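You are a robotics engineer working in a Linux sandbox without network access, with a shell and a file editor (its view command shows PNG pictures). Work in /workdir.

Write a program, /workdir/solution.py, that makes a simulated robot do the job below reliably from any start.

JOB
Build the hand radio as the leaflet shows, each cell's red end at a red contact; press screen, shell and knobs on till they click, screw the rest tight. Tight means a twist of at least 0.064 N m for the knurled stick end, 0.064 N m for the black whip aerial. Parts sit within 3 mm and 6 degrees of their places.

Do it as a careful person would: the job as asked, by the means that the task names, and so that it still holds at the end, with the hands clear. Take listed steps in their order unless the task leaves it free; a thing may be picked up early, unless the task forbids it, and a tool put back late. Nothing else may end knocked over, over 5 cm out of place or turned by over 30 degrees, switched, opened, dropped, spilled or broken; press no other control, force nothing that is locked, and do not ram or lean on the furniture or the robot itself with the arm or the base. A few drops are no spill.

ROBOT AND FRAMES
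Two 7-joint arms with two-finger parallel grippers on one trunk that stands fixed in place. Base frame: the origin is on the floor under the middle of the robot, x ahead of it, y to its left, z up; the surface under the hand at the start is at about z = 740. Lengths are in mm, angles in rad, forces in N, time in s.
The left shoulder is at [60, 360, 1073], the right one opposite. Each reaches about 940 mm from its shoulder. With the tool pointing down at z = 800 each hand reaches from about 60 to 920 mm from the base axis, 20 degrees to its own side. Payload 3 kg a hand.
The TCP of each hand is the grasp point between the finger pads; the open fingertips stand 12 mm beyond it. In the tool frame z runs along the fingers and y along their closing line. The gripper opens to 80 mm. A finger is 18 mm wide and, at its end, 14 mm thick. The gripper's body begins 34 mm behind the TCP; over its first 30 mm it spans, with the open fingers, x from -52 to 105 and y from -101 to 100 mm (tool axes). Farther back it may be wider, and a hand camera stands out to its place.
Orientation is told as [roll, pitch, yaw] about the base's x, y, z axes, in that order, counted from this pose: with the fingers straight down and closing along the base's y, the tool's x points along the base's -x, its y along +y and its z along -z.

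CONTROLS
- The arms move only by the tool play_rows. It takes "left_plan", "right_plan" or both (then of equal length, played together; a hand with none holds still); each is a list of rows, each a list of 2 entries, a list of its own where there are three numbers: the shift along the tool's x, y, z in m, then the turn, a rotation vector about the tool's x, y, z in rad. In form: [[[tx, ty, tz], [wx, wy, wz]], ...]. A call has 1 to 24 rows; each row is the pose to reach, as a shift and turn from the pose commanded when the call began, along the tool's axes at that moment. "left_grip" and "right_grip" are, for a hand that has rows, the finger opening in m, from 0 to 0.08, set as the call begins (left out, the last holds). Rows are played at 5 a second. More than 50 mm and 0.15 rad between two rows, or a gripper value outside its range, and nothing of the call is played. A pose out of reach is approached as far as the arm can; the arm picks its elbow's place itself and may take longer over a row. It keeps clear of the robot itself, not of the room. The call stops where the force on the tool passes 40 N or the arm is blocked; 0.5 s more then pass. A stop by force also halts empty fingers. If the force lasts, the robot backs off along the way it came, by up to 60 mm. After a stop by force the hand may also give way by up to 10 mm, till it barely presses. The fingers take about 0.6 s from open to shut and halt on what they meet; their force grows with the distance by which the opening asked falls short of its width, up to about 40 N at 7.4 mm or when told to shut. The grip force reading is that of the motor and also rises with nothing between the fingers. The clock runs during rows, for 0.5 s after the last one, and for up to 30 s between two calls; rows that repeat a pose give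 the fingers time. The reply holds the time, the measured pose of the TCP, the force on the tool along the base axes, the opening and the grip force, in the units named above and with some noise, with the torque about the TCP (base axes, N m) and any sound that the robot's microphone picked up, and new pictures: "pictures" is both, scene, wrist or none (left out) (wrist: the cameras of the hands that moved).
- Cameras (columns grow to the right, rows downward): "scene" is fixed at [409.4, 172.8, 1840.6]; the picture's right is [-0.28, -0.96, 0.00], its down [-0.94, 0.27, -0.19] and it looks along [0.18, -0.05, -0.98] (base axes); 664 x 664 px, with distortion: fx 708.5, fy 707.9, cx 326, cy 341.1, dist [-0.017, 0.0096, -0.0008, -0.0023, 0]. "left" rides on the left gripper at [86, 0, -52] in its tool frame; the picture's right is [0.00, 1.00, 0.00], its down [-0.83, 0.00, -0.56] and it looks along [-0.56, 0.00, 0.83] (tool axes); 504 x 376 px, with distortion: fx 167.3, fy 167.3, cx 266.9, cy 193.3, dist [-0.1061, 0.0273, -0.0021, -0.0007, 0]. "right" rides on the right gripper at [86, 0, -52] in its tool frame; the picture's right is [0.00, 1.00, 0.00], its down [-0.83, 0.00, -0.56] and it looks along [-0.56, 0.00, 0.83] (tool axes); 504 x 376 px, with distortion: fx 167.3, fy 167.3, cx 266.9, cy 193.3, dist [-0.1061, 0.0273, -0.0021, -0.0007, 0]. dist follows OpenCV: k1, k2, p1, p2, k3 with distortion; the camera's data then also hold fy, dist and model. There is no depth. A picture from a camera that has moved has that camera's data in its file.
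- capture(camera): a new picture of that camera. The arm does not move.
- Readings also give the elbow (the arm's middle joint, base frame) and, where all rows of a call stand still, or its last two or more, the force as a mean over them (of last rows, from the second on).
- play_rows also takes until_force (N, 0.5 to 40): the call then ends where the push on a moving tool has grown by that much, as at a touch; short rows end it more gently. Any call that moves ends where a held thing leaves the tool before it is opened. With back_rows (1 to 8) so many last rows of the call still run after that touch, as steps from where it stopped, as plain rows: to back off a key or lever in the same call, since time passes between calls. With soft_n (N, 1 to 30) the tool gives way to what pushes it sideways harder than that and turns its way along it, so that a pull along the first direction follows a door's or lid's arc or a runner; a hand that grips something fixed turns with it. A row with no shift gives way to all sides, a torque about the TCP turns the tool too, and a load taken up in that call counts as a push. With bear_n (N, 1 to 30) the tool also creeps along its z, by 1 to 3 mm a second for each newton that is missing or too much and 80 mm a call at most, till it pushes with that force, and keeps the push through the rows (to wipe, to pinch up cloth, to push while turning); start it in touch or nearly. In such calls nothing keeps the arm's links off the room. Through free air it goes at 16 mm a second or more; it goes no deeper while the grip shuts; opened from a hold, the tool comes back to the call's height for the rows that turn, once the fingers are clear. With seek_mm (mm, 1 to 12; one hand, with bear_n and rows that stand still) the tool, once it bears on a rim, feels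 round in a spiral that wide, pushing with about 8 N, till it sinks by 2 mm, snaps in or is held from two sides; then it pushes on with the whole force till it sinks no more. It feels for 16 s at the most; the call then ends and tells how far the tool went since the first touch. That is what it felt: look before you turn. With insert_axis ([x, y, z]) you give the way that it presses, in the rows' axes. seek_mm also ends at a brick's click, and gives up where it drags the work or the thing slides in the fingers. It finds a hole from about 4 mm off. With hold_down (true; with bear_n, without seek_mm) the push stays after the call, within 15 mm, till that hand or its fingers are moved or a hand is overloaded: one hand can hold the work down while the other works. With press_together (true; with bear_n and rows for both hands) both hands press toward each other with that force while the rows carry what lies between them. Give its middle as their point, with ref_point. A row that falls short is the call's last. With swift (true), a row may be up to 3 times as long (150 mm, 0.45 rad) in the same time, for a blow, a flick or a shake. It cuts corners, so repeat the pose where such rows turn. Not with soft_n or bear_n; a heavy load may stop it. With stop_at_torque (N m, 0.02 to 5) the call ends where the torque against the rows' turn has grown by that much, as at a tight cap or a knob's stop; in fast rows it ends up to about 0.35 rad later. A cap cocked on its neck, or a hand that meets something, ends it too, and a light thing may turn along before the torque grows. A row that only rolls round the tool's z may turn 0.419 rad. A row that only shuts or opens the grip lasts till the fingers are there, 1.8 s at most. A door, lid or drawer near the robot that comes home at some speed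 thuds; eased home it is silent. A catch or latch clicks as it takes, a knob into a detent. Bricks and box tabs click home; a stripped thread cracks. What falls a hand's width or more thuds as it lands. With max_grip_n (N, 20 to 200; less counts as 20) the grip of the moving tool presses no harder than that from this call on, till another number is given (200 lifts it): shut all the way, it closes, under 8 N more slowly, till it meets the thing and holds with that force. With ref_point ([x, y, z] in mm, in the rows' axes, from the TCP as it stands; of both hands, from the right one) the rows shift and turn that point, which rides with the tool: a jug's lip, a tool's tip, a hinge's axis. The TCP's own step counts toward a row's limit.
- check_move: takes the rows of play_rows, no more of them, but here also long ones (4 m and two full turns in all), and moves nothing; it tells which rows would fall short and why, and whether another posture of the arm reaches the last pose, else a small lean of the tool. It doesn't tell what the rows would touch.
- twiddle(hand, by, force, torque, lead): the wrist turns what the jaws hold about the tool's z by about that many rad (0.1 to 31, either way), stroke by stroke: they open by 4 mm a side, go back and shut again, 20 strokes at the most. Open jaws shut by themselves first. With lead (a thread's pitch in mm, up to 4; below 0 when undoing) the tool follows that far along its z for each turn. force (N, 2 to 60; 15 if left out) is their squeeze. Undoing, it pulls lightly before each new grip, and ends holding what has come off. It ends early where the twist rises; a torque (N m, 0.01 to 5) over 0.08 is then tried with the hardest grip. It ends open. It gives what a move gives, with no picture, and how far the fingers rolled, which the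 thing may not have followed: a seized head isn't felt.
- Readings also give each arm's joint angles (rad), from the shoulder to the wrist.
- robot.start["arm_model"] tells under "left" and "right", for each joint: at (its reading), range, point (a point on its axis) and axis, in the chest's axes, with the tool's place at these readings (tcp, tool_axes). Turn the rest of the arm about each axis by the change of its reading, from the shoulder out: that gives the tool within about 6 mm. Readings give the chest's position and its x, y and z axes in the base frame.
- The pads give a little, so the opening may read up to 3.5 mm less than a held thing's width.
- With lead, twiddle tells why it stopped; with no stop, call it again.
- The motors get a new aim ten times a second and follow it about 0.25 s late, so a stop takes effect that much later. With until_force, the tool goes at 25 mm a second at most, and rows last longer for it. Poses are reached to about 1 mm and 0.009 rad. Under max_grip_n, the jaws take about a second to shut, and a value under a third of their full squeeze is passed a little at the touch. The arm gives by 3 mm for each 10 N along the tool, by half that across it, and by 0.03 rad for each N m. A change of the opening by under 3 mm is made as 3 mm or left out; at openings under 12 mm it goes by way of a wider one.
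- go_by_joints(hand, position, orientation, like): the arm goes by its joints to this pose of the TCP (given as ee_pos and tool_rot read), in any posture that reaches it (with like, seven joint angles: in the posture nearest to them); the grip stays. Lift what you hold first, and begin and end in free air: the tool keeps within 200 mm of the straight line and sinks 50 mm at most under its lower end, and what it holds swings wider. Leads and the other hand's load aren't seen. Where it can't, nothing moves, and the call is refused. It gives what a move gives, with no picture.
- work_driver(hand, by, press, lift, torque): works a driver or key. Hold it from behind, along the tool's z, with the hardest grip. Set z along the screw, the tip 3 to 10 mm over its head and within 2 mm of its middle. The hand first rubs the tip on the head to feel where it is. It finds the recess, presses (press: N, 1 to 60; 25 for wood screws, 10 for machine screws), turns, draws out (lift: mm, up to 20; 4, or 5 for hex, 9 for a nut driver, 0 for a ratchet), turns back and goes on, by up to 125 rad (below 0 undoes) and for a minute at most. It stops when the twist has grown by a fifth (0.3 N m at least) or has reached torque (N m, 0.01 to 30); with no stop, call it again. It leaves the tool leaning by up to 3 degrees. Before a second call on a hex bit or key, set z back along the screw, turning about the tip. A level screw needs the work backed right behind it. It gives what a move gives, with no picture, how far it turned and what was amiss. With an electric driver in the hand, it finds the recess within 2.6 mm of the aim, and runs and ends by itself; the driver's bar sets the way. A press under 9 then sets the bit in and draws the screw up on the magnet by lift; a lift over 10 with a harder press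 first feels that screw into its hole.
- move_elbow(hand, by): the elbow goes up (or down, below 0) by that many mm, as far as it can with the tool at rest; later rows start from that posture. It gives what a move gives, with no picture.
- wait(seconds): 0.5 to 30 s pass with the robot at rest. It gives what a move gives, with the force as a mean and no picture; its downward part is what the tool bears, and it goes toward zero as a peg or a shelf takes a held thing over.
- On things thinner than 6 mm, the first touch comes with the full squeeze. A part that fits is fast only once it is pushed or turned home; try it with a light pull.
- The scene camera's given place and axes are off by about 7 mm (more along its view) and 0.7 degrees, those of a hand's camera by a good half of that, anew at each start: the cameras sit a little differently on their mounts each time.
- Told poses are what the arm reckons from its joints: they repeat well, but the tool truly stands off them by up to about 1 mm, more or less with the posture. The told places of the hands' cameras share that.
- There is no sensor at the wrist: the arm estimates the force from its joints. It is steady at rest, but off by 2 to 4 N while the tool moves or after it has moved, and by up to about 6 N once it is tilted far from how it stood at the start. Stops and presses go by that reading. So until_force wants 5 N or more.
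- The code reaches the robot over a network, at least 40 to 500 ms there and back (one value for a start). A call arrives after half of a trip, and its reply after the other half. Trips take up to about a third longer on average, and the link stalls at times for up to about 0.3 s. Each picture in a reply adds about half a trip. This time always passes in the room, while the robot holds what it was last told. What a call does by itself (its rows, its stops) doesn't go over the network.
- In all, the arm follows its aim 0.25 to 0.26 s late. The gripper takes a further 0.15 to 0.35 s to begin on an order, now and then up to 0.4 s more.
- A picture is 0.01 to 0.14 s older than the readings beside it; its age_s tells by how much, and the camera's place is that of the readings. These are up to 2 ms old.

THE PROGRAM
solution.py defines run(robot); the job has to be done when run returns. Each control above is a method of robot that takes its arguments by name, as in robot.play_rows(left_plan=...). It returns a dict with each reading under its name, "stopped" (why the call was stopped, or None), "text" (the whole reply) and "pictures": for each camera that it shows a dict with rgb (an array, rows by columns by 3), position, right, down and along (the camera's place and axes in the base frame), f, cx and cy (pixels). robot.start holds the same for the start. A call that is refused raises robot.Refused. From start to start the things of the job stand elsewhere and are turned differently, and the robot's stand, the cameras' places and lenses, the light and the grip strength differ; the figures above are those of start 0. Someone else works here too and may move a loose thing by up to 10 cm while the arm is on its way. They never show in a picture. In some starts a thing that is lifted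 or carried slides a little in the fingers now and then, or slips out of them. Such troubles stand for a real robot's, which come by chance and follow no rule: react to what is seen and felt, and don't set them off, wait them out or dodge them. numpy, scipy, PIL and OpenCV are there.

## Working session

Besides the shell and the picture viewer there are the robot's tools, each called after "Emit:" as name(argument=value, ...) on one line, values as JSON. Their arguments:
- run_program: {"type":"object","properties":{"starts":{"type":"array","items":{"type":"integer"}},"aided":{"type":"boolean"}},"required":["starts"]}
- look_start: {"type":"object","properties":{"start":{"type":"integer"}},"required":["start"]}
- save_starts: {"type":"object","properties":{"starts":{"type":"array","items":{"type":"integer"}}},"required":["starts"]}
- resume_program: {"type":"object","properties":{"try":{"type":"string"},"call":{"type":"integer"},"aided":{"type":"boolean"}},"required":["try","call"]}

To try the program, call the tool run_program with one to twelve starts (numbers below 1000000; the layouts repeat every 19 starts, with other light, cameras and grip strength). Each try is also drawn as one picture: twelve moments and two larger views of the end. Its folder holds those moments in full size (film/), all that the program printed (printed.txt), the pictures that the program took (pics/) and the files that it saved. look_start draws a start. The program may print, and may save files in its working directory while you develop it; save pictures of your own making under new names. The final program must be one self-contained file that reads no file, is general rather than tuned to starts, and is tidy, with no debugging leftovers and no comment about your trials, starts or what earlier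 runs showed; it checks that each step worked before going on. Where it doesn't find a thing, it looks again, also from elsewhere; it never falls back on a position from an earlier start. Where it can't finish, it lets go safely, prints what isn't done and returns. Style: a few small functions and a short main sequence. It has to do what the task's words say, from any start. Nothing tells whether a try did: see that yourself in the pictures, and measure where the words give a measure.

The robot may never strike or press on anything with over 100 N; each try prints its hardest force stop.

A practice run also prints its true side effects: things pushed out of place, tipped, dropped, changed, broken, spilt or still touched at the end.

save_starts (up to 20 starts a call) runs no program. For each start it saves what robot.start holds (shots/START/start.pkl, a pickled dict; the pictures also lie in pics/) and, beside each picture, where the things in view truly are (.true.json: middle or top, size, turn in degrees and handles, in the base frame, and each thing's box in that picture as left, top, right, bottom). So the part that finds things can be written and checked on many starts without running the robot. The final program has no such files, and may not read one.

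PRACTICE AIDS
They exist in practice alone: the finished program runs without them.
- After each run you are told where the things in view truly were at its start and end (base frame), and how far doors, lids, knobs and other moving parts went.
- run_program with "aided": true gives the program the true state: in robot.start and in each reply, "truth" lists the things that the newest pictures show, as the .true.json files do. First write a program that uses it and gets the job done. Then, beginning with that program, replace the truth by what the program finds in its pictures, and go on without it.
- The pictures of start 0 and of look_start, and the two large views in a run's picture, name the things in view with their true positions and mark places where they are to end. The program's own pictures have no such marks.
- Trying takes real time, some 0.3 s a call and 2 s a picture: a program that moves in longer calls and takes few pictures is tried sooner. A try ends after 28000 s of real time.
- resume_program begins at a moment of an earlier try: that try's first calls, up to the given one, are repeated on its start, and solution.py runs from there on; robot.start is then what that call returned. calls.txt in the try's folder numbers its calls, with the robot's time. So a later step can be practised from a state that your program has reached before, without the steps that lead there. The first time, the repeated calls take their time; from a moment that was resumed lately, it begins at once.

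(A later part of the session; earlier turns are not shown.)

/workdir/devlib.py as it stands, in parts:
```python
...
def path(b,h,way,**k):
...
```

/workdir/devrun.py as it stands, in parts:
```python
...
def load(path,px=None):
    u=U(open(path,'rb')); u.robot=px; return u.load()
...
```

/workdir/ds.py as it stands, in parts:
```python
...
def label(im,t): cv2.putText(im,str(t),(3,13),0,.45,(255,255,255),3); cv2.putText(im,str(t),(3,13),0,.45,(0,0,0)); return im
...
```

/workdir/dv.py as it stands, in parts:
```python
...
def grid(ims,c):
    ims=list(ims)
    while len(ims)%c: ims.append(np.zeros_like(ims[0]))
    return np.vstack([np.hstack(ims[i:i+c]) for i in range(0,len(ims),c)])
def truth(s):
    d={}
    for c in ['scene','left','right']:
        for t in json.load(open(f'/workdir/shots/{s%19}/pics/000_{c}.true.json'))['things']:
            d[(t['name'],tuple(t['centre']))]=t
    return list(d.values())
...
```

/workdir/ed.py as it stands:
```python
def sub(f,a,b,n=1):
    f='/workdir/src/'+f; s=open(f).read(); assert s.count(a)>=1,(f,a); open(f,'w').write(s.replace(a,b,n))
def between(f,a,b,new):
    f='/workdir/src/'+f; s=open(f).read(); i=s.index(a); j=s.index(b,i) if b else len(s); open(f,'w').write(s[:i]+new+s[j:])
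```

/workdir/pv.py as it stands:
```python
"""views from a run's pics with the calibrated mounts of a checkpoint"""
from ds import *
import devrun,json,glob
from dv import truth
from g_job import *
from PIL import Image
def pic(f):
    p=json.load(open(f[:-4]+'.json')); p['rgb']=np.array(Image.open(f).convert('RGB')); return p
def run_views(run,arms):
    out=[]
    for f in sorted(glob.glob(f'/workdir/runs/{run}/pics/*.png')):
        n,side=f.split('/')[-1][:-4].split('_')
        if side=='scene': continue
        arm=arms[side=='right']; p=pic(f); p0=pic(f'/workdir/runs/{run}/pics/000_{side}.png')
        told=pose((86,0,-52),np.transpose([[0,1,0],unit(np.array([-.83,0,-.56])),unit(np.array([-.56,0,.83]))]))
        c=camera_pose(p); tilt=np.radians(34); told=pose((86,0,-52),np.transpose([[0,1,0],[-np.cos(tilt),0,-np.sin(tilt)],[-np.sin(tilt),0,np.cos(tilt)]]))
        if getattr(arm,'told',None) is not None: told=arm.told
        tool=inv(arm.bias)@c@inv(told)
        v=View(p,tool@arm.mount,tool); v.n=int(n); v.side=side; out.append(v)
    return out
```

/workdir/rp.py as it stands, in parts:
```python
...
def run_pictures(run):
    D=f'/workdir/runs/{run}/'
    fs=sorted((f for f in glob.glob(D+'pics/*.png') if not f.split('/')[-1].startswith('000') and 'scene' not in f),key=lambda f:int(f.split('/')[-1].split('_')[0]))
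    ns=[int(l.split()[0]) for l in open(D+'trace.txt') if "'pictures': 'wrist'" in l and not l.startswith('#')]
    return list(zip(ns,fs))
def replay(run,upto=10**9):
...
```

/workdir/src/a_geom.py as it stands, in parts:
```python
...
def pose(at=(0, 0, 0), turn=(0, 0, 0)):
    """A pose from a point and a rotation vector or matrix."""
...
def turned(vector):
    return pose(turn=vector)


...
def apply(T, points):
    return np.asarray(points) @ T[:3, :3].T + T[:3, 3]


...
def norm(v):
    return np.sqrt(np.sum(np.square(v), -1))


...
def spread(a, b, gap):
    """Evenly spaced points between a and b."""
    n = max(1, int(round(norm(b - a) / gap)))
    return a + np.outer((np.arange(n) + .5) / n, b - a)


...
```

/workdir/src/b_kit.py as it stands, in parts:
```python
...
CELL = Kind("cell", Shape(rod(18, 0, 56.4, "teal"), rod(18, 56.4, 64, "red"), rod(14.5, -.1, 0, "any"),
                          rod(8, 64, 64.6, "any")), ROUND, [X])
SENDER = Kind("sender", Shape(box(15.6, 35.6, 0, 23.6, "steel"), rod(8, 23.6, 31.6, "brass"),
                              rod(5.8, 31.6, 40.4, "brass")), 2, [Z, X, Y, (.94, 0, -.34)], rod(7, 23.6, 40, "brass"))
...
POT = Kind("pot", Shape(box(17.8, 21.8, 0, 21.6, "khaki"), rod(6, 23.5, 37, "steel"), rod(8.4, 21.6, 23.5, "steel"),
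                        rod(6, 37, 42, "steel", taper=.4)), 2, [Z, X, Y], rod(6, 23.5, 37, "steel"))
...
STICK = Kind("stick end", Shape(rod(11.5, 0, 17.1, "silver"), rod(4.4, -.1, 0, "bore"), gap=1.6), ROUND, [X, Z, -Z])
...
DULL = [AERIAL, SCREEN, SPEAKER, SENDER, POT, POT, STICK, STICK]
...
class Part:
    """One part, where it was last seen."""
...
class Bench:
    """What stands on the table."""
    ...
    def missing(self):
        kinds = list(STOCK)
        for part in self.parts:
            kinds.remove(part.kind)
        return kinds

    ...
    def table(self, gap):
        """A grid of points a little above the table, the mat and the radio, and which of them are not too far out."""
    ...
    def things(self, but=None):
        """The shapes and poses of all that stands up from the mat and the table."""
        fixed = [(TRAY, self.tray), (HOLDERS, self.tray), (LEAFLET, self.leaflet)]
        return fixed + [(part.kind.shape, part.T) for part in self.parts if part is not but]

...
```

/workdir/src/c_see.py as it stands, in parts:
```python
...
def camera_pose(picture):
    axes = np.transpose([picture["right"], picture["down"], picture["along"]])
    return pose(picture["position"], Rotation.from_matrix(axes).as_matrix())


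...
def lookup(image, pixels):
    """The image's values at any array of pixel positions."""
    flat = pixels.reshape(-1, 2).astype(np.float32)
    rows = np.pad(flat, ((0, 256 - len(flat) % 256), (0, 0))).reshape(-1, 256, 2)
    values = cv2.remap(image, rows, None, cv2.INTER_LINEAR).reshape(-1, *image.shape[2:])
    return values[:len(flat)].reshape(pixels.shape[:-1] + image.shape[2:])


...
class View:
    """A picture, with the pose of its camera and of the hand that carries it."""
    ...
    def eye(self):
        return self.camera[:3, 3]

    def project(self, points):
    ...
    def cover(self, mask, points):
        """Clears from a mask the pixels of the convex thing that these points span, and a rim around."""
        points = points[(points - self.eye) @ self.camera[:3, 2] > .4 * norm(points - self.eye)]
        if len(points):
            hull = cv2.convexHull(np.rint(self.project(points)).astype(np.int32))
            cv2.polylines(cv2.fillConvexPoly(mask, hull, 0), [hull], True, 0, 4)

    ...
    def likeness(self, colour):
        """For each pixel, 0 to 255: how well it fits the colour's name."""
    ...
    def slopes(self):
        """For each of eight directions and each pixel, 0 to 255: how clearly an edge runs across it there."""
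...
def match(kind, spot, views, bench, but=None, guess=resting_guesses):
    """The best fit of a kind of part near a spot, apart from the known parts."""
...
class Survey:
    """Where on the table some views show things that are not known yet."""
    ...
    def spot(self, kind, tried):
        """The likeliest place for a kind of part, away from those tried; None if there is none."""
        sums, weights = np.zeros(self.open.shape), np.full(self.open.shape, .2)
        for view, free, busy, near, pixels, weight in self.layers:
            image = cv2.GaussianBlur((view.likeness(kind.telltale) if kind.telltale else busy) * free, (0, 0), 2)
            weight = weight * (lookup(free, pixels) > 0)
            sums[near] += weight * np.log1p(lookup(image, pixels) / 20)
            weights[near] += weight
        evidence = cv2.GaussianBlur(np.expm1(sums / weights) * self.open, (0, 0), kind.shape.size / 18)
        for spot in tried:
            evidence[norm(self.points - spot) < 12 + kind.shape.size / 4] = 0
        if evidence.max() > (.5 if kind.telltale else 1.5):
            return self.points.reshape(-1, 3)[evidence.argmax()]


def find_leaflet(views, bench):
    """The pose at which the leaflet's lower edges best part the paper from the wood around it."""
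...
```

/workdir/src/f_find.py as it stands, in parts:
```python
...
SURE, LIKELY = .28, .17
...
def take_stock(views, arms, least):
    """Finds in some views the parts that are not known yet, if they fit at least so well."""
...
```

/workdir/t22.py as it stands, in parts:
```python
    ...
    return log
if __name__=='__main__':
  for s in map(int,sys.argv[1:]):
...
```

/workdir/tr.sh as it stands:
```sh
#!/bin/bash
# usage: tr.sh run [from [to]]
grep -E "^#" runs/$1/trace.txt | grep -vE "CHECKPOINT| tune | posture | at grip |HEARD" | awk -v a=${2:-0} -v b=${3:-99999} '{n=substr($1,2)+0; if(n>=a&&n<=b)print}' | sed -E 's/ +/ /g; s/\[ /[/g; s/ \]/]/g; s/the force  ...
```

```bash
cd /workdir && ./tr.sh 015_start141 | grep -vE "^#[0-9]+ (identify|plan|gripped|aim|pick) " | cut -c1-130 | head -190
```

```text
#55 route 110 -0.218 14
#59 route 110 -0.069 14
#63 route 110 -0.637 14
#129 scene 57 4.52 0.698
#134 locate cell 0.454 [438.39 114.37 748.62] 0.523 1.57
#143 hold 0 sag -0.0156 share 0.518 of 0.404
#146 down [0.27 0.13 0.29] [-1.1 -0.5 0.2] w 16.7 force
#147 push [0.57 0.33 0.19] [-7.1 -5.1 15.4] w 16.7 None
#151 seated cell [0.29 0.31 0.12] 0.689 0.672
#158 locate cell 0.372 [589.58 305.68 757.79] 0.836 1.57
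#165 hold 0 sag -0.126 share 0.451 of 0.379
#168 down [0.43 0.8 0.35] [-1.5 0.4 -1.4] w 16.7 force
#169 push [0.63 0.3 0.15] [-8. 5.1 14.4] w 16.7 None
#173 seated cell [-0.6 0.18 -0.35] 0.857 0.469
#178 route 140 -0.223 16
#180 locate sender 0.623 [850.44 347.33 759.97] 0.526 0
#187 hold 0 sag 3.83 share 0.595 of 0.518
#187 TROUBLE the sender has slid in the fingers
#192 set [0.68 0.13 3.17] [-0.9 0.2 -0.3] w 35.3 force
#199 stirred sender 0.97
#203 locate sender 0.425 [435.28 24.14 760.14] 1.23 0
#205 seated cell [0.24 0.38 0.1] 0.897 0.68
#207 seated cell [-0.54 0.18 -0.37] 0.89 0.754
#211 locate sender 0.499 [435.24 24.24 760.01] 0.601 0
#218 hold 0 sag 0.296 share 0.501 of 0.523
#221 down [-0.34 0.03 0.18] [-1.5 -0.3 1.6] w 15.6 force
#222 push [0.16 0.13 0.08] [-3.5 -1.4 7.1] w 15.6 None
#226 seated sender [0.37 0.19 -0.13] 0.786 0.674
#233 locate speaker 0.452 [735.14 24.47 757.64] 0.212 0
#240 hold 0 sag 0.227 share 0.448 of 0.522
#243 down [-0.3 -0.05 0.09] [-1.4 0.5 -1.1] w 17.1 force
#244 push [0.3 -0.45 -0.01] [-4.5 2.8 8.5] w 17.1 None
#248 seated speaker [-0.02 0.05 0.18] 0.268 0.56
#255 locate board 0.564 [631.02 165.57 761.18] 0.211 0
#262 hold 0 sag 0.251 share 0.672 of 0.591
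#265 down [0.29 0.24 0.28] [-1.3 -0.4 -1.5] w 28.9 force
#266 push [0.29 0.04 0.08] [-5.5 2. 8.1] w 28.9 None
#270 seated board [0.13 0.27 -0.09] 0.489 0.614
#277 locate screen 0.455 [709.89 376.4 761.39] 0.456 0
#284 hold 0 sag -0.296 share 0.608 of 0.535
#287 down [0.05 -0.09 1.93] [-1. -1.2 -0.5] w 27.4 force
#288 push [0.15 -0.09 0.63] [-7.9 4.3 24.] w 27.4 None ['heard: snap']
#292 seated screen [0.01 0.41 0.82] 1.15 0.628
#299 locate pot 0.587 [535.2 73.43 769.78] 0.439 0
#306 hold 0 sag 0.486 share 0.445 of 0.436
#309 down [0.17 0.01 0.34] [-0.8 -0.1 -1.6] w 17.5 force
#310 push [0.87 -0.09 0.34] [-2.4 0.9 6.9] w 17.5 None
#314 seated pot [0.58 -0.07 0.25] 1.03 0.712
#321 locate pot 0.605 [496.3 160.22 760.67] 0.478 0
#329 TROUBLE the pot slipped out of the fingers
#335 change [491.12 148.95 749.63] 0.919
#335 change [575.62 80.94 759.22] 0.907
#335 change [599.98 131.28 757.88] 0.255
#335 change [510.08 200.15 753.87] 0.11
#335 change [559.18 31.76 758.81] 0.0421
#342 lost [('pot', 0.16, array([488.25, 154.3 , 757.6]), array([-0.73, 0.62, 0.28]))]
#348 lost [('pot', 0.59, array([580.85, 88.02, 769.81]), array([0., -0., 1.]))]
#350 seated cell [0.13 0.77 -0.57] 1.13 0.68
#350 seated sender [0.31 0.1 -0.14] 0.851 0.647
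#350 seated speaker [0.07 -0.13 0.75] 0.794 0.51
#350 seated board [-0.25 -0.36 -0.19] 0.578 0.572
#350 seated screen [-0.19 -0.26 0.58] 0.873 0.518
#350 seated pot [-0.19 -0.5 0.56] 0.929 0.686
#352 seated cell [-0.59 0.04 -0.77] 1.12 0.619
#356 locate pot 0.578 [580.75 87.91 770.02] 0.511 0
#363 hold 0 sag 2.21 share 0.527 of 0.372
#363 TROUBLE the pot has slid in the fingers
#368 set [0.5 -0.27 0.13] [-1.8 -1.5 -0.7] w 21.3 force
#375 stirred pot 0.783
#379 locate pot 0.609 [434.73 24.21 760.87] 0.148 0
#381 seated cell [0.3 -0.01 1.25] 2.01 0.642
#381 seated sender [0.3 0.08 -0.04] 0.586 0.679
#381 seated speaker [0.04 -0.48 1.06] 1.23 0.63
#381 seated board [-0.25 -0.38 -0.05] 0.882 0.57
#381 seated screen [-0.12 -0.4 1.07] 1.27 0.559
#381 seated pot [0.28 -0.62 0.3] 0.86 0.659
#383 seated cell [-0.78 0.4 -0.69] 1.56 0.739
#387 locate pot 0.547 [434.85 23.98 760.93] 0.28 0
#394 hold 0 sag -0.159 share 0.502 of 0.538
#397 down [0.38 0.34 0.25] [-0.8 -0.4 -0.6] w 17.1 force
#398 push [0.48 0.34 0.05] [-4.2 -2.5 7.2] w 17.1 None
#402 seated pot [0.46 -0.1 0.37] 0.921 0.739
#409 locate red gimbal 0.457 [627.72 465.73 763.64] 0.566 0
#416 hold 0 sag -0.0572 share 0.496 of 0.458
#419 down [0.83 0.32 6.68] [-0.8 -0.5 -1.2] w 43.3 force
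#420 seek [0.63 -0.18 -0.42] [-2. 0.5 0.5] w 43.3 sank['the left tool went since the first touch: [-0.4, -0.3, -6.7]']
#422 push [0.93 -0.38 -0.62] [-4.8 1.7 6.8] w 43.3 None
#426 seated red gimbal [0.54 0.07 -0.54] 0.948 0.641
#433 locate blue gimbal 0.573 [665.18 240.34 772.41] 0.505 0
#440 hold 0 sag 0.188 share 0.498 of 0.465
#443 down [0.34 0.26 -0.05] [-2. -1.5 -0.8] w 43.3 force
#444 push [0.54 0.16 -0.15] [-5.4 1. 8.3] w 43.3 None
#448 seated blue gimbal [0.51 -0.22 -0.29] 0.876 0.606
#453 seated cell [-0.2 0.66 -0.82] 1.62 0.678
#453 seated sender [0.13 0.58 -0.18] 0.977 0.699
#453 seated speaker [0.06 -0.26 0.84] 0.895 0.522
#453 seated board [-0.2 0.46 0.03] 0.772 0.46
#453 seated screen [-0.14 0.53 0.95] 1.29 0.463
#453 seated pot [-0.22 0.09 0.4] 0.721 0.701
#453 seated red gimbal [-0.11 0.05 0.02] 0.405 0.563
#455 seated cell [-0.28 -0.16 -0.76] 1.06 0.664
#455 seated pot [0.17 0.8 0.71] 1.29 0.703
#455 seated blue gimbal [0.46 -0.48 -1.02] 1.36 0.488
#461 locate upper shell 0.815 [655.47 -244.58 768.58] 0.317 0
#469 hold 0 sag 0.0168 share 0.807 of 0.73
#472 down [0.5 -0.04 1.28] [-2.4 -0.3 -1.3] w 11.8 force
#473 push [0.4 0.06 -0.22] [-15.1 -10.1 30.3] w 11.8 None ['heard: snap']
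#477 seated upper shell [0.62 -0.54 0.28] 1.45 0.847
#485 locate knob 0.38 [529.44 -20.63 755.81] 0.379 0
#485 bore knob 0 [-0.01 0.05]
#494 hold 0 sag -0.0234 share 0.537 of 0.505
#497 down [-0.24 -0.77 0.57] [-2.3 -1.2 -0.2] w 18.6 force
#498 push [1.56 -0.97 -1.33] [-8.1 3.1 25.9] w 18.6 None ['heard: snap']
#502 seated knob [-0.07 -0.61 -0.63] 0.926 0.638
#509 locate knob 0.528 [570.66 -370.74 755.85] 0.222 0
#509 bore knob 0 [-0. -0.]
#516 hold 0 sag -0.0812 share 0.504 of 0.376
#519 down [0.45 0.02 0.71] [-0.3 -1. -0.8] w 19.4 force
#520 push [1.85 1.12 -1.09] [-5.6 -4.7 25.3] w 19.4 None ['heard: snap']
#524 seated knob [1.14 0.72 0.25] 1.44 0.707
#531 locate stick end 0.494 [476.9 -106.45 745.66] 0.707 1.57
#535 bore stick end 1.57 [0.03] [1.94]
#542 hold 0 sag 1.23 share 0.49 of 0.588
#544 set [0.6 0.7 -0.43] [0.6 -3. 1.4] w 11 None
#551 locate stick end 0.275 [480.64 1.23 748.53] 2.07 0
#551 bore stick end 0 [-0.04 -0.01]
#558 hold 0 sag 0.233 share 0.465 of 0.529
#561 down [-0.07 0.29 3.94] [0.1 -0.6 -0.3] w 11 force
#562 push [-0.07 0.29 3.84] [-1.9 -2.5 5.4] w 11 None
#564 twiddle [-1.07 -0.91 3.74] [-1. -0.1 -1.] w 19.4 None ['fingers rolled: 17.628', 'strokes: 7']
#565 twiddle [-1.07 -0.81 3.74] [-0.7 0.2 -1.8] w 19.4 None ['fingers rolled: 15.708', 'strokes: 6']
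#566 twiddle [-1.07 -1.51 3.34] [-1.7 0.2 -1.6] w 18.6 TORQUE ['fingers rolled: 4.102', 'strokes: 5']
#571 seated stick end [-0.65 -0.3 -0.3] 0.844 0.663
#578 locate stick end 0.41 [407.67 -199.66 745.64] 0.507 1.57
#582 bore stick end 1.57 [0.02] [1.53]
#593 hold 0 sag -1.39 share 0.691 of 0.487
#595 set [2.85 0.79 0.36] [-1.7 -0.4 -1.6] w 11 force
#603 locate stick end 0.264 [484.29 0.1 748.5] 1.36 0
#603 bore stick end 0 [-0.1 0.09]
#610 hold 0 sag -0.498 share 0.464 of 0.359
#613 down [-0.34 -0.86 8.47] [-0.3 -1.7 0.6] w 11 force
#614 seek [-0.74 -0.06 4.27] [-1.2 -1.7 0.5] w 11 sank['the left tool went since the first touch: [-1.0, 1.2, -4.0]']
#616 push [0.16 -0.26 3.57] [-0.2 -0.9 4.6] w 11 None
#618 twiddle [-0.74 -0.26 2.67] [-0.9 -0.3 -1.4] w 19 None ['fingers rolled: 17.279', 'strokes: 7']
#619 twiddle [-0.94 0.14 2.77] [-0.3 -0.5 0.6] w 19 None ['fingers rolled: 15.882', 'strokes: 6']
#620 twiddle [-1.04 -0.56 2.27] [-1.2 -0.4 0.4] w 19 TORQUE ['fingers rolled: 4.555', 'strokes: 4']
#625 seated stick end [0.16 0.09 0.18] 0.45 0.573
#632 locate aerial 0.503 [755.48 -159.81 789.69] 0.691 0
#632 route 140 -0.971 6
#639 hold 0 sag -0.00739 share 0.574 of 0.469
#642 down [-0.08 0.18 2.65] [-1.4 0.2 -2.] w 12.2 force
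#643 push [0.32 0.58 2.45] [-2.7 -1.2 6.6] w 12.2 None
#645 twiddle [-1.08 -1.02 0.35] [-0.1 -1.6 -2.3] w 21.7 None ['fingers rolled: 19.897', 'strokes: 7']
#646 twiddle [-0.58 -0.62 0.15] [0.1 0.8 -0.7] w 21.7 TORQUE ['fingers rolled: 4.992', 'strokes: 4']
#651 seated aerial [-0.63 -0.31 0.12] 1.83 0.681
```

```bash
cd /workdir && grep " tune " runs/015_start138/trace.txt; cat > t31.py <<'E'
from rp import *
arms,views=replay(sys.argv[1],int(sys.argv[2])); print([a.gains for a in arms])
ims=[]
for v in [v for v in views if v.side=='right'][4:10]:
    ims.append(np.vstack([v.picture['rgb'].clip(0,255).astype(np.uint8)[...,::-1][:320],cv2.cvtColor(v.likeness('white'),cv2.COLOR_GRAY2BGR)[:320]]))
cv2.imwrite('v/a.png',grid(ims,3))
E
OMP_NUM_THREADS=1 python t31.py 015_start138 48
```

```text
#24 tune left [650.83 -49.44 749.24] 0.000419 [0.39 1.58 1.11] 0.638
#48 tune right [649.78 -49.46 750.19] 0.00106 [0.43 2.58 2.84] 0.779
#165 tune left [651.06 -49.16 750.89] 0.00287 [ 0.09  0.11 -1.34] 0.642
#175 tune right [650.8  -49.36 749.48] 0.00161 [-0.06  0.16 -0.26] 0.808
[array([0.98, 1.  , 1.07]), array([1.04, 1.  , 1.03])]
```

View /workdir/v/a.png

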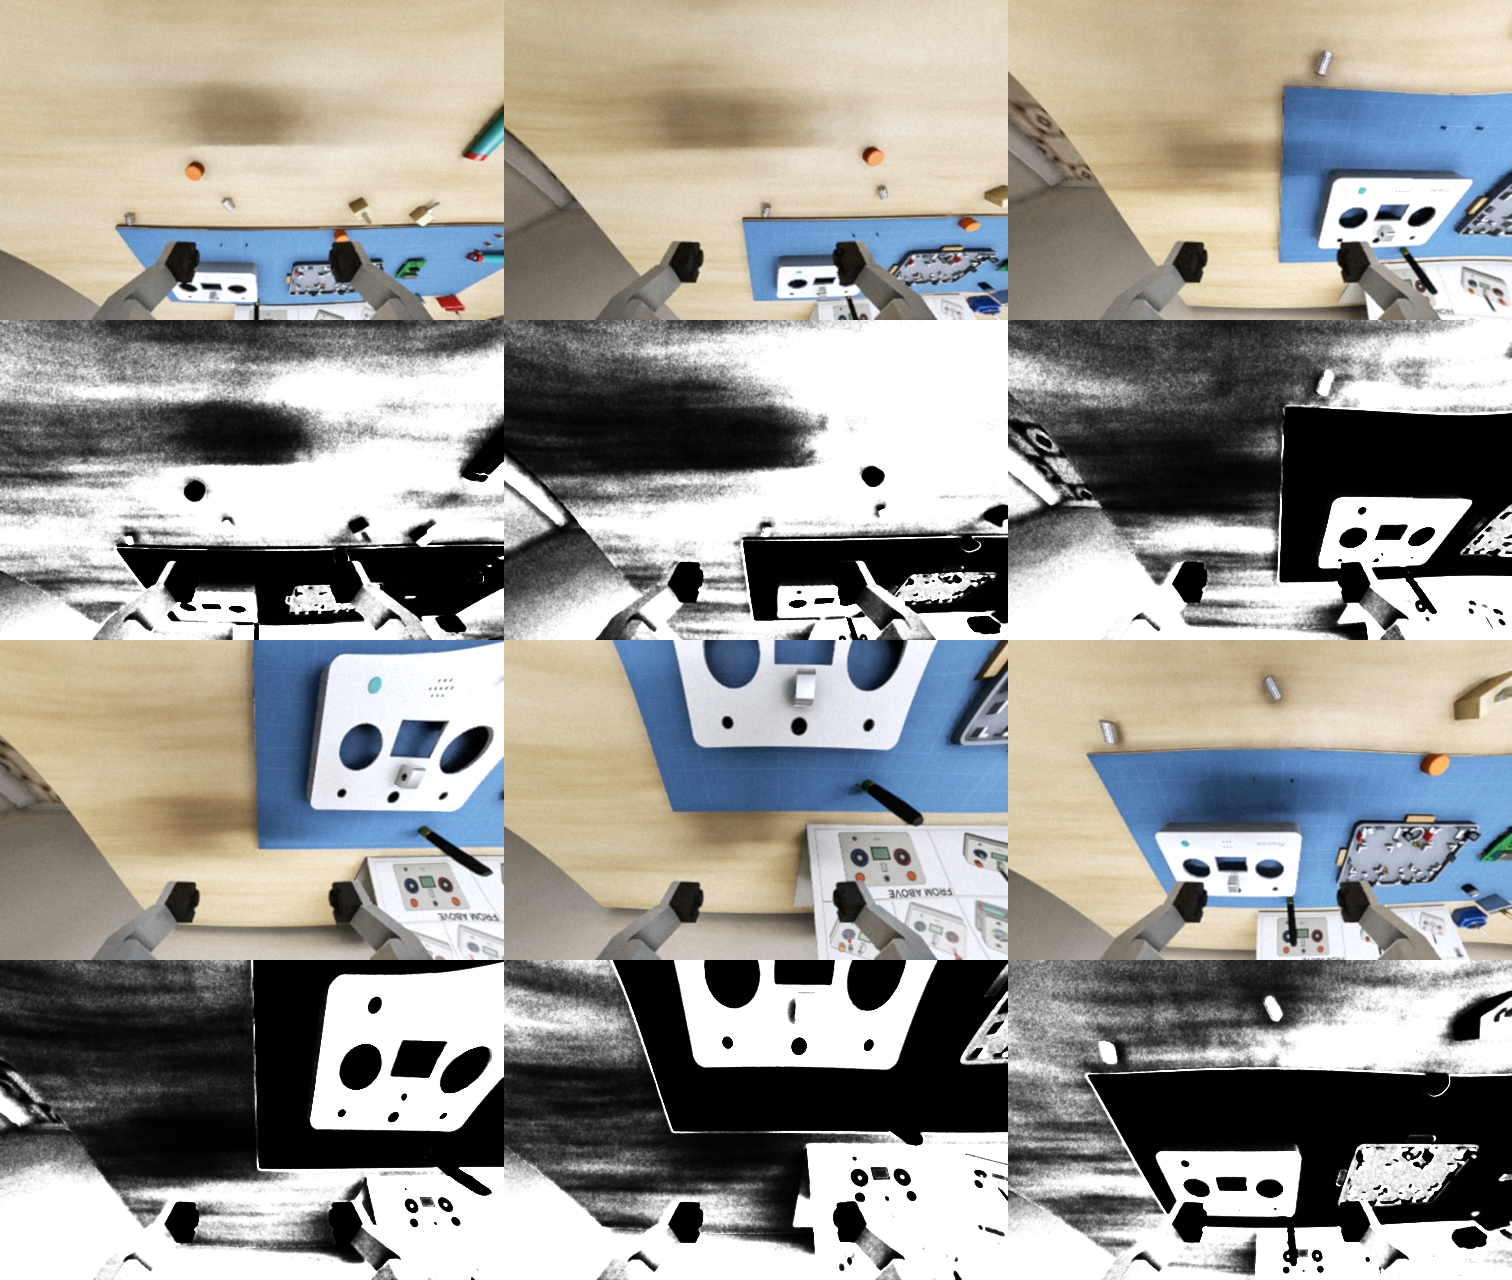

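```bash
cd /workdir && cat > t32.py <<'E'
from rp import *
def contrast(v):
    gx, gy = (cv2.Sobel(v.image, -1, k, 1 - k, scale=1 / 8) for k in (1, 0))
    return np.sqrt((gx*gx+gy*gy).sum(2)/(v.image.mean(2)+10))/1.2
ims=[]
for run in ['015_start138','015_start141']+[f'014_start{s}' for s in range(114,126)]:
    P=run_pictures(run); o=[]
    for k in (2,4,9,13,15,20):
        p=pic(P[k][1]); v=View(p,camera_pose(p)); c=contrast(v)[:240]; o.append(np.percentile(c,[25,50]))
        if k in(4,15) and run[-3:] in('138','141','119'): ims+=[p['rgb'][:320,:,::-1],cv2.cvtColor(v.slopes().max(0)[:320],cv2.COLOR_GRAY2BGR)]
    print(run,np.array(o).T.ravel())
cv2.imwrite('v/a.png',grid(ims,4))
E
OMP_NUM_THREADS=1 python t32.py
```

```text
015_start138 [0.12 0.08 0.1  0.13 0.1  0.12 0.2  0.12 0.16 0.24 0.15 0.18]
015_start141 [0.14 0.1  0.12 0.08 0.06 0.07 0.24 0.15 0.2  0.19 0.09 0.12]
014_start114 [0.08 0.06 0.08 0.13 0.08 0.09 0.2  0.09 0.14 0.26 0.12 0.15]
014_start115 [0.14 0.11 0.13 0.12 0.08 0.1  0.23 0.16 0.21 0.24 0.13 0.16]
014_start116 [0.09 0.05 0.07 0.13 0.09 0.1  0.19 0.09 0.14 0.27 0.13 0.17]
014_start117 [0.08 0.05 0.07 0.11 0.07 0.09 0.16 0.09 0.13 0.23 0.11 0.14]
014_start118 [0.15 0.1  0.12 0.1  0.06 0.07 0.26 0.16 0.2  0.23 0.1  0.12]
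014_start119 [0.15 0.11 0.13 0.11 0.07 0.08 0.25 0.16 0.21 0.22 0.11 0.14]
014_start120 [0.08 0.06 0.07 0.09 0.05 0.07 0.18 0.09 0.13 0.22 0.09 0.12]
014_start121 [0.13 0.09 0.11 0.19 0.12 0.14 0.23 0.14 0.18 0.32 0.18 0.21]
014_start122 [0.09 0.06 0.08 0.12 0.07 0.08 0.2  0.1  0.15 0.24 0.11 0.14]
014_start123 [0.08 0.06 0.07 0.1  0.06 0.07 0.19 0.1  0.14 0.22 0.09 0.12]
014_start124 [0.12 0.09 0.1  0.18 0.12 0.13 0.22 0.13 0.17 0.31 0.17 0.21]
014_start125 [0.13 0.09 0.11 0.12 0.07 0.08 0.22 0.14 0.18 0.27 0.11 0.14]
```

View /workdir/v/a.png

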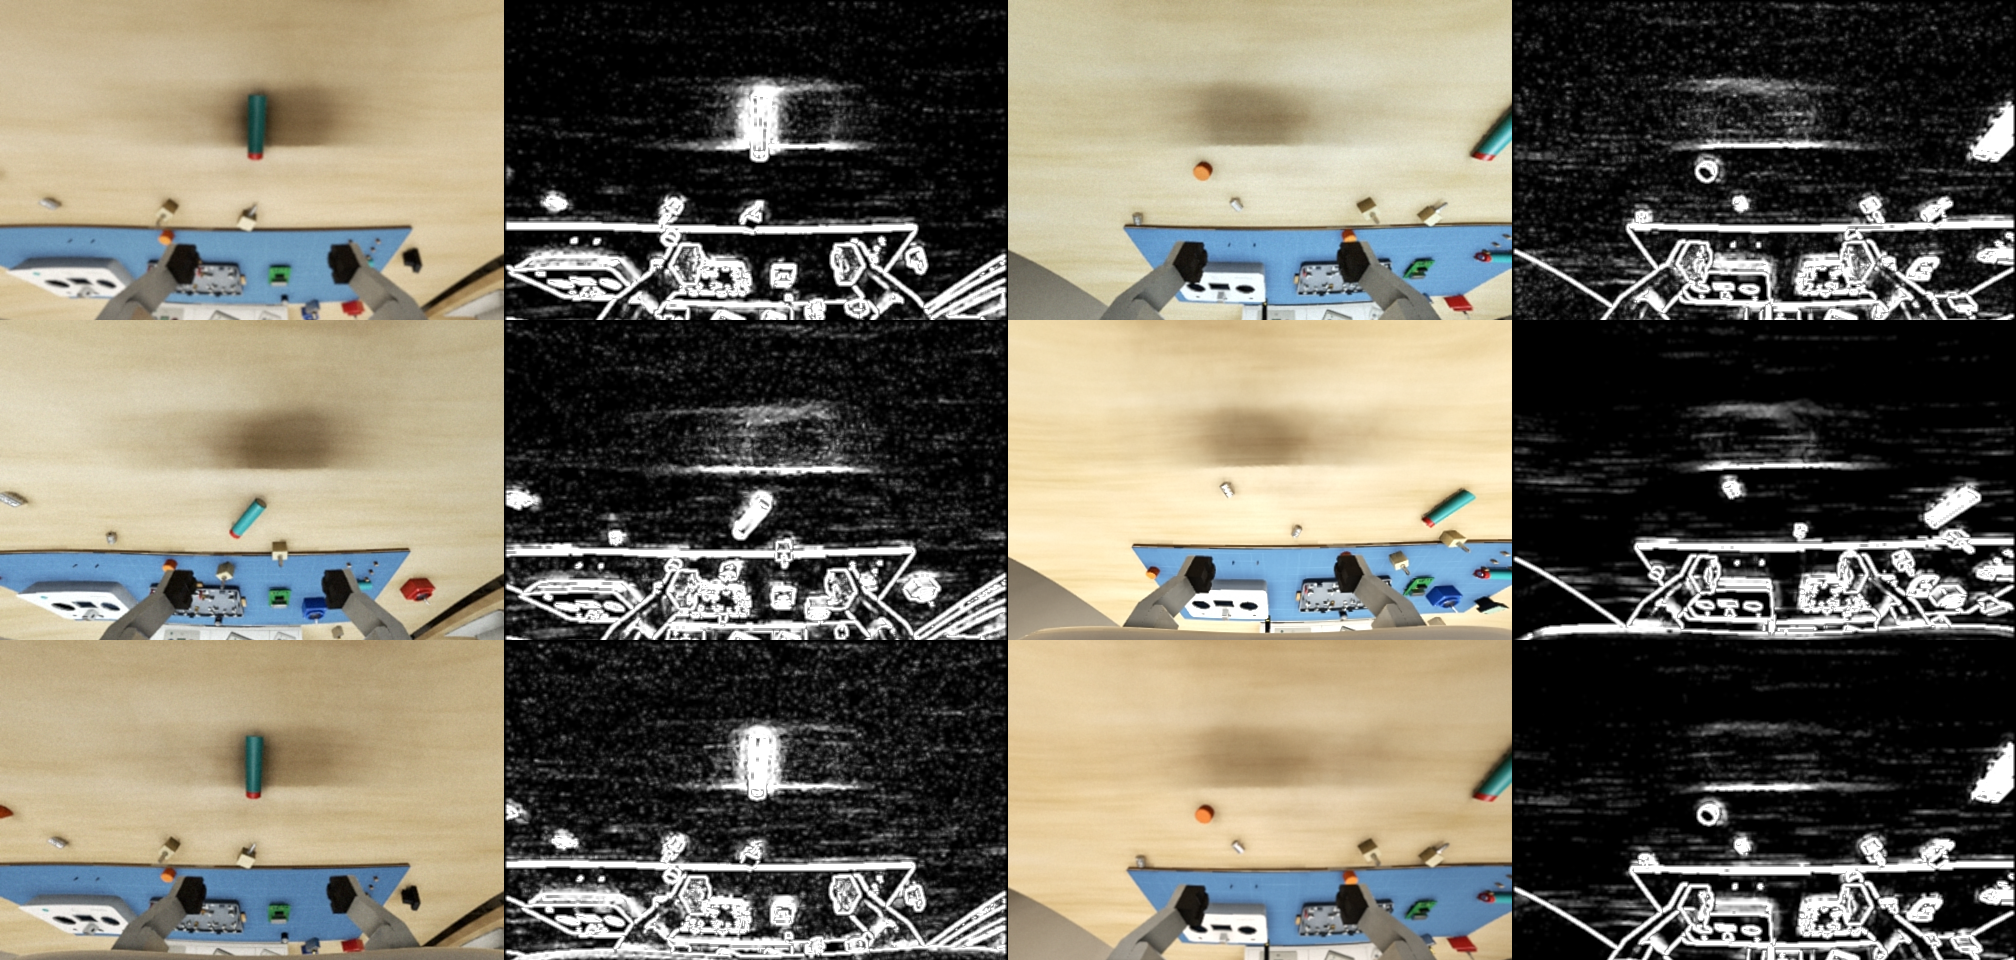

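```bash
cd /workdir && python - <<'E'
from ed import *
sub('c_see.py','''            image = cv2.GaussianBlur((view.likeness(kind.telltale) if kind.telltale else busy) * free, (0, 0), 2)
''','''            image = view.likeness(kind.telltale) if kind.telltale else busy
            if kind.telltale == "white":  # glare on the wood is white too, but has no edges
                image = np.minimum(image, busy)
            image = cv2.GaussianBlur(image * free, (0, 0), 2)
''')
E
cat > t33.py <<'E'
from rp import *
import f_find,time
for run in sys.argv[1:]:
    s=int(run.split('start')[1]); arms,views=replay(run,52); views=views[:22]; b=arms[0].bench; b.leaflet=find_leaflet(views,b); T=[]
    for t in truth(s):
        K=NAMES.get(t['name'])
        if K is None: continue
        R=turned(Z*np.radians(t['yaw']+90*(K is not CELL)))@(turned(Y*np.pi/2) if K is CELL or t['tilt']>50 else np.eye(4))
        T.append(Part(K,pose(t['centre'])@R@pose(-K.shape.middle),.5))
    out=[]
    def ident(kind,spot,views,arms):
        c=[p for p in T if p not in b.parts and (p.kind is kind or {p.kind,kind}<=set(DULL))]
        p=min(c,key=lambda p:norm((p.middle-spot)[:2])); d=norm((p.middle-spot)[:2])
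        if d<14+p.kind.shape.size/5: out.append(f'{p.kind.name[:3]}{d:.0f}'); return p
        q=min(T,key=lambda p:norm((p.middle-spot)[:2])); out.append(f'X[{kind.name[:3]} {spot[0]:.0f},{spot[1]:.0f} {q.kind.name[:3]}{norm((q.middle-spot)[:2]):.0f}]'); return Part(kind,pose(spot),0)
    f_find.identify=ident; f_find.take_stock(views,arms,SURE)
    print(s,' '.join(out),'MISSING',[k.name for k in b.missing()],flush=True)
E
OMP_NUM_THREADS=1 python t33.py 015_start138 014_start{114,116,117,118,119,120} & OMP_NUM_THREADS=1 python t33.py 015_start141 014_start{115,121,122,123,124,125}; wait
```

```text
138 upp15 red2 blu5 boa11 cel5 cel10 kno3 kno1 scr3 aer11 spe5 pot3 sti3 sti4 pot3 X[sen 612,-396 upp109] X[sen 564,372 scr26] X[sen 372,96 cel25] X[sen 636,-396 upp102] X[sen 348,56 cel22] MISSING ['sender']
141 upp15 red8 blu13 boa11 cel5 cel6 kno1 kno3 scr6 aer9 spe7 pot6 sen4 sti3 pot7 sti3 MISSING []
115 upp17 red7 blu16 boa13 cel9 cel9 kno3 kno2 aer4 scr11 spe9 pot1 pot3 sti2 sen19 sti2 MISSING []
114 upp13 red11 blu4 boa13 cel2 cel5 kno3 kno2 scr6 aer3 spe8 pot8 sti4 sen11 sti4 X[pot 788,320 scr30] X[pot 700,464 red37] X[pot 896,-180 aer115] X[pot 680,-296 upp104] X[pot 736,-92 aer71] MISSING ['pot']
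121 upp12 red3 blu14 boa14 cel5 cel4 kno1 kno3 scr8 aer4 X[spe 670,319 blu29] spe10 sen7 pot6 sti3 sti6 pot6 MISSING []
116 upp15 red16 blu15 boa12 cel7 cel4 kno3 kno2 scr13 aer5 X[spe 680,349 blu33] spe10 pot3 pot3 sen11 sti3 sti4 MISSING []
122 upp14 red5 blu12 boa12 cel5 cel9 kno3 kno1 scr6 aer11 spe8 pot12 sen6 sti3 pot12 sti1 MISSING []
117 upp15 red17 blu14 boa12 cel6 cel3 kno1 kno1 scr5 aer5 spe9 pot3 pot7 sti6 X[sen 752,306 sen26] sen16 X[sti 628,-446 upp104] X[sti 620,306 red33] X[sti 484,250 cel28] X[sti 608,-442 upp108] X[sti 648,-446 upp101] MISSING ['stick end']
123 upp20 red3 blu10 boa12 cel5 cel9 kno1 kno1 aer9 spe6 X[scr 774,-353 upp90] X[scr 687,-393 kno81] X[scr 727,-393 upp100] pot15 scr12 pot4 sen15 sti2 sti2 MISSING []
118 upp13 red4 blu15 boa12 cel5 cel4 kno2 kno3 scr6 X[aer 701,426 scr28] aer6 spe9 pot2 pot6 sti2 sen15 sti3 MISSING []
124 upp12 red13 blu12 boa12 cel8 cel8 kno2 kno1 scr5 sen19 aer5 spe8 sti3 sti2 pot7 pot12 MISSING []
119 upp13 red8 blu7 boa13 cel9 cel6 kno2 kno3 scr2 aer10 spe7 pot1 sti1 pot9 X[sen 563,367 scr28] sti4 X[sen 339,100 cel30] X[sen 371,100 cel27] X[sen 811,191 sen35] X[sen 819,247 blu43] MISSING ['sender']
125 upp15 red12 blu15 boa13 cel4 cel5 kno1 kno3 scr9 aer4 spe6 pot3 sen17 sti1 pot9 sti6 MISSING []
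120 upp14 red10 blu4 boa14 cel5 cel4 kno0 kno1 scr1 aer4 spe9 pot7 sti3 sen13 pot14 X[sti 524,195 cel22] X[sti 671,-393 kno81] X[sti 540,199 cel16] X[sti 512,223 cel25] X[sti 664,87 boa33] MISSING ['stick end']
```

```bash
cd /workdir && cat > t34.py <<'E'
from rp import *
import os
def get(run):
    f=f'v/sv_{run}.pkl'
    if not os.path.exists(f):
        arms,views=replay(run,52); views=views[:22]; b=arms[0].bench; b.leaflet=find_leaflet(views,b); s=int(run.split('start')[1]); T=[]
        for t in truth(s):
            K=NAMES.get(t['name'])
            if K is None: continue
            R=turned(Z*np.radians(t['yaw']+90*(K is not CELL)))@(turned(Y*np.pi/2) if K is CELL or t['tilt']>50 else np.eye(4))
            p=Part(K,pose(t['centre'])@R@pose(-K.shape.middle),.5); m=match(K,p.middle,views,b)
            T.append((K.name,m.T if m.score>.2 and norm(m.middle-p.middle)<5 else p.T))
        pickle.dump((b.tray,b.leaflet,[(dict(v.picture,rgb=v.picture['rgb'].astype(np.float16)),v.camera,v.tool) for v in views],T),open(f,'wb'))
    tray,leaf,V,T=pickle.load(open(f,'rb')); b=Bench(tray); b.leaflet=leaf
    return b,[View(*v) for v in V],[Part(devrun.KINDS[k],t,.5) for k,t in T]
RUNS=['015_start138','015_start141']+[f'014_start{s}' for s in range(114,126)]
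if __name__=='__main__':
    for r in RUNS[int(sys.argv[1])::2]: get(r)
E
OMP_NUM_THREADS=1 python t34.py 0 & OMP_NUM_THREADS=1 python t34.py 1; wait
cat > t35.py <<'E'
from t34 import *
import c_see
ims=[]
for r,K in (('014_start119',SENDER),('014_start114',POT),('014_start120',STICK),('014_start117',SENDER)):
    b,V,T=get(r); b.parts=[p for p in T if p.kind is not K]; sv=Survey(V,b)
    G=cv2.GaussianBlur; keep=[]
    def g(a,*k): o=G(a,*k); keep.append(o); return o
    c_see.cv2.GaussianBlur=g; sv.spot(STICK,[]); c_see.cv2.GaussianBlur=G
    W=np.zeros(sv.open.shape)
    for view,free,busy,near,pixels,weight in sv.layers: W[near]+=weight*(lookup(free,pixels)>0)
    e=keep[-1]; im=cv2.merge([(np.clip(W/6,0,1)*120).astype(np.uint8),(np.clip(e/8,0,1)*255).astype(np.uint8),(np.clip(e/3,0,1)*255).astype(np.uint8)])
    im=cv2.resize(im,None,fx=3,fy=3,interpolation=cv2.INTER_NEAREST)
    for p in T:
        i,j=np.unravel_index(norm((sv.points-p.middle)[...,:2]).argmin(),e.shape); cv2.circle(im,(int(j*3+1),int(i*3+1)),12 if p.kind is K else 2,(0,255,0),1)
    ims.append(label(im[30:],r))
cv2.imwrite('v/a.png',grid(ims,2))
E
OMP_NUM_THREADS=1 python t35.py
```

```text
(no output)
```

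View /workdir/v/a.png

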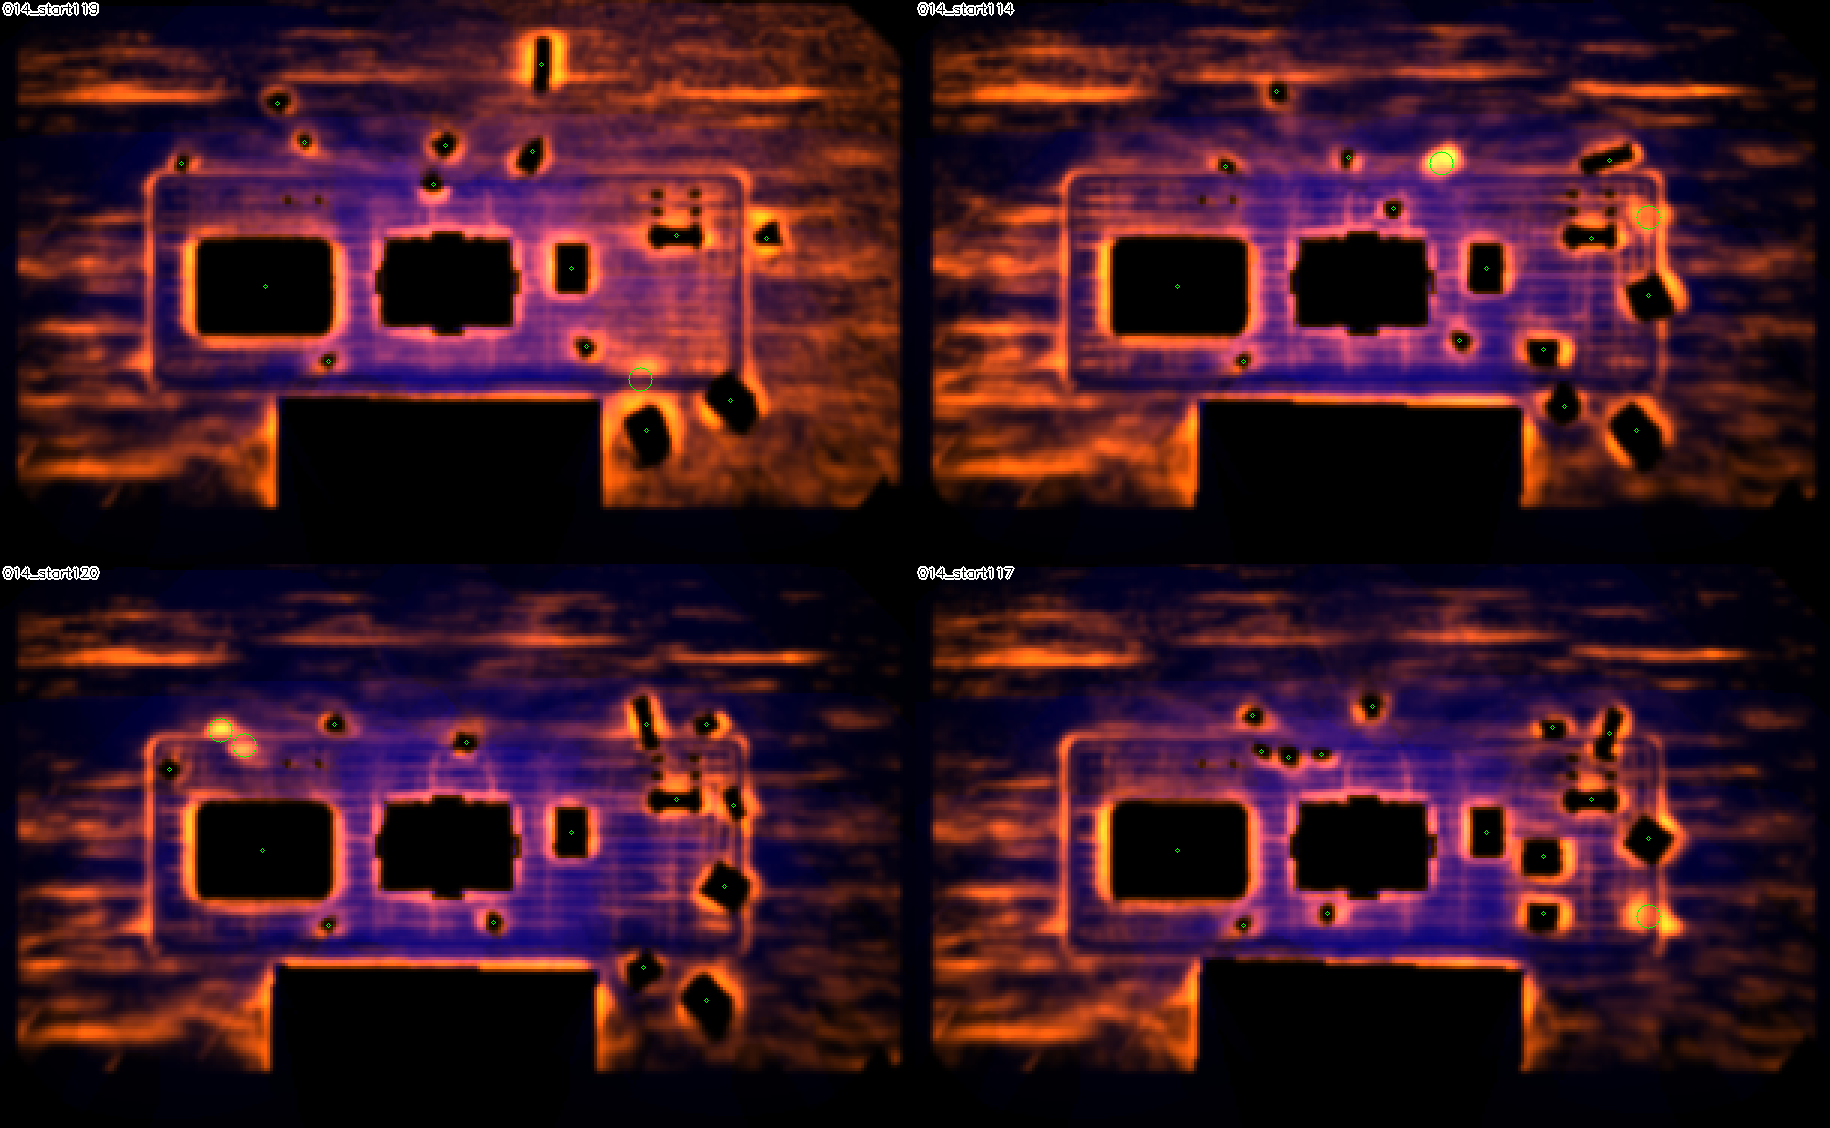

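```bash
cd /workdir && cat > t36.py <<'E'
from t34 import *
import time
def contrast(v):
    gx, gy = (cv2.Sobel(v.image, -1, k, 1 - k, scale=1 / 8) for k in (1, 0))
    return np.sqrt((gx*gx+gy*gy).sum(2)/(v.image.mean(2)+10))/1.2
def evid(V,C,frees,borders,P,open_,lo,hi,mode,sig,prior,dil):
    sums,weights=np.zeros(open_.shape),np.full(open_.shape,prior)
    for v,c,free,bd,(near,px,w) in zip(V,C,frees,borders,P):
        busy=np.clip((c-lo)/(hi-lo),0,1)*255
        fr=free*bd if mode else free
        busy=busy*bd*free
        if dil: busy=cv2.dilate(busy,None,iterations=dil)
        im=cv2.GaussianBlur(busy.astype(np.float32),(0,0),sig); ww=w*(lookup(fr,px)>0)
        sums[near]+=ww*np.log1p(lookup(im,px)/20); weights[near]+=ww
    return cv2.GaussianBlur(np.expm1(sums/weights)*open_,(0,0),1.3)
VAR=[(.19,.8,0,2,.2,1),(.19,.8,1,2,.2,1),(.7,1.6,0,2,.2,1),(.7,1.6,1,2,.2,1),(1,2,1,2,.2,1),(.7,1.6,1,3,.6,1),(1,2,1,3,.6,2),(1.3,2.3,1,3,.6,2)]
res=[]
for r in RUNS[int(sys.argv[1])::2]:
    b,V,T=get(r); C=[contrast(v) for v in V]; pts,open_=b.table(4)
    border=np.vstack([spread(a,c,20) for a,c in zip(MAT.low,np.roll(MAT.low,-1,0))]); border=apply(b.tray,border[:,None]+[0,0,4.5]+BOX_POINTS*[2,2,4.5])
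    borders=[];P=[]
    for v in V:
        m=np.ones_like(v.free)
        for a,c in zip(border,np.roll(border,-1,0)): v.cover(m,np.r_[a,c])
        borders.append(m); d=norm(pts-v.eye); near=d<420; P.append((near,v.project(pts[near]),(200/d[near])**2))
    for part in [p for p in T if p.kind in DULL and p.kind not in(AERIAL,SPEAKER)]:
        b.parts=[p for p in T if p is not part]; frees=[]
        for v in V:
            f=v.free.copy()
            for shape,TT in b.things():
                for q in [np.r_[s.low,s.high] for s in shape.solids] if shape is HOLDERS else [shape.dots]: v.cover(f,apply(TT,q))
            frees.append(f)
        d=norm((pts-part.middle)[...,:2]); row=[]
        for var in VAR:
            e=evid(V,C,frees,borders,P,open_,*var); row.append((e[d<18].max(),e[d>45].max()))
        res.append((r[-3:],part.kind.name,row))
pickle.dump(res,open(f'v/e{sys.argv[1]}.pkl','wb'))
E
OMP_NUM_THREADS=1 python t36.py 0 & OMP_NUM_THREADS=1 python t36.py 1; wait; cat > t37.py <<'E'
import pickle,numpy as np
np.set_printoptions(precision=2,suppress=True,linewidth=200)
R=sum((pickle.load(open(f'/workdir/v/e{i}.pkl','rb')) for i in(0,1)),[]); A=np.array([r[2] for r in R]); q=A[...,0]/A[...,1]
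print('fails',(q<1).sum(0),'of',len(q)); print('p5',np.percentile(q,5,0)); print('med',np.median(q,0)); print('true p3',np.percentile(A[...,0],3,0)); print('false med',np.median(A[...,1],0))
for r,x in zip(R,q):
    if x[2:].min()<.9: print(r[0],r[1],x)
E
python t37.py
```

```text
fails [4 0 0 0 0 0 0 0] of 84
p5 [1.01 1.18 1.5  1.65 1.73 1.88 1.86 1.91]
med [1.34 1.39 2.37 2.5  2.99 2.69 3.05 3.3 ]
true p3 [6.68 8.57 5.15 6.35 5.6  4.49 5.03 4.7 ]
false med [7.08 7.08 3.07 3.07 2.42 2.16 2.17 1.86]
```

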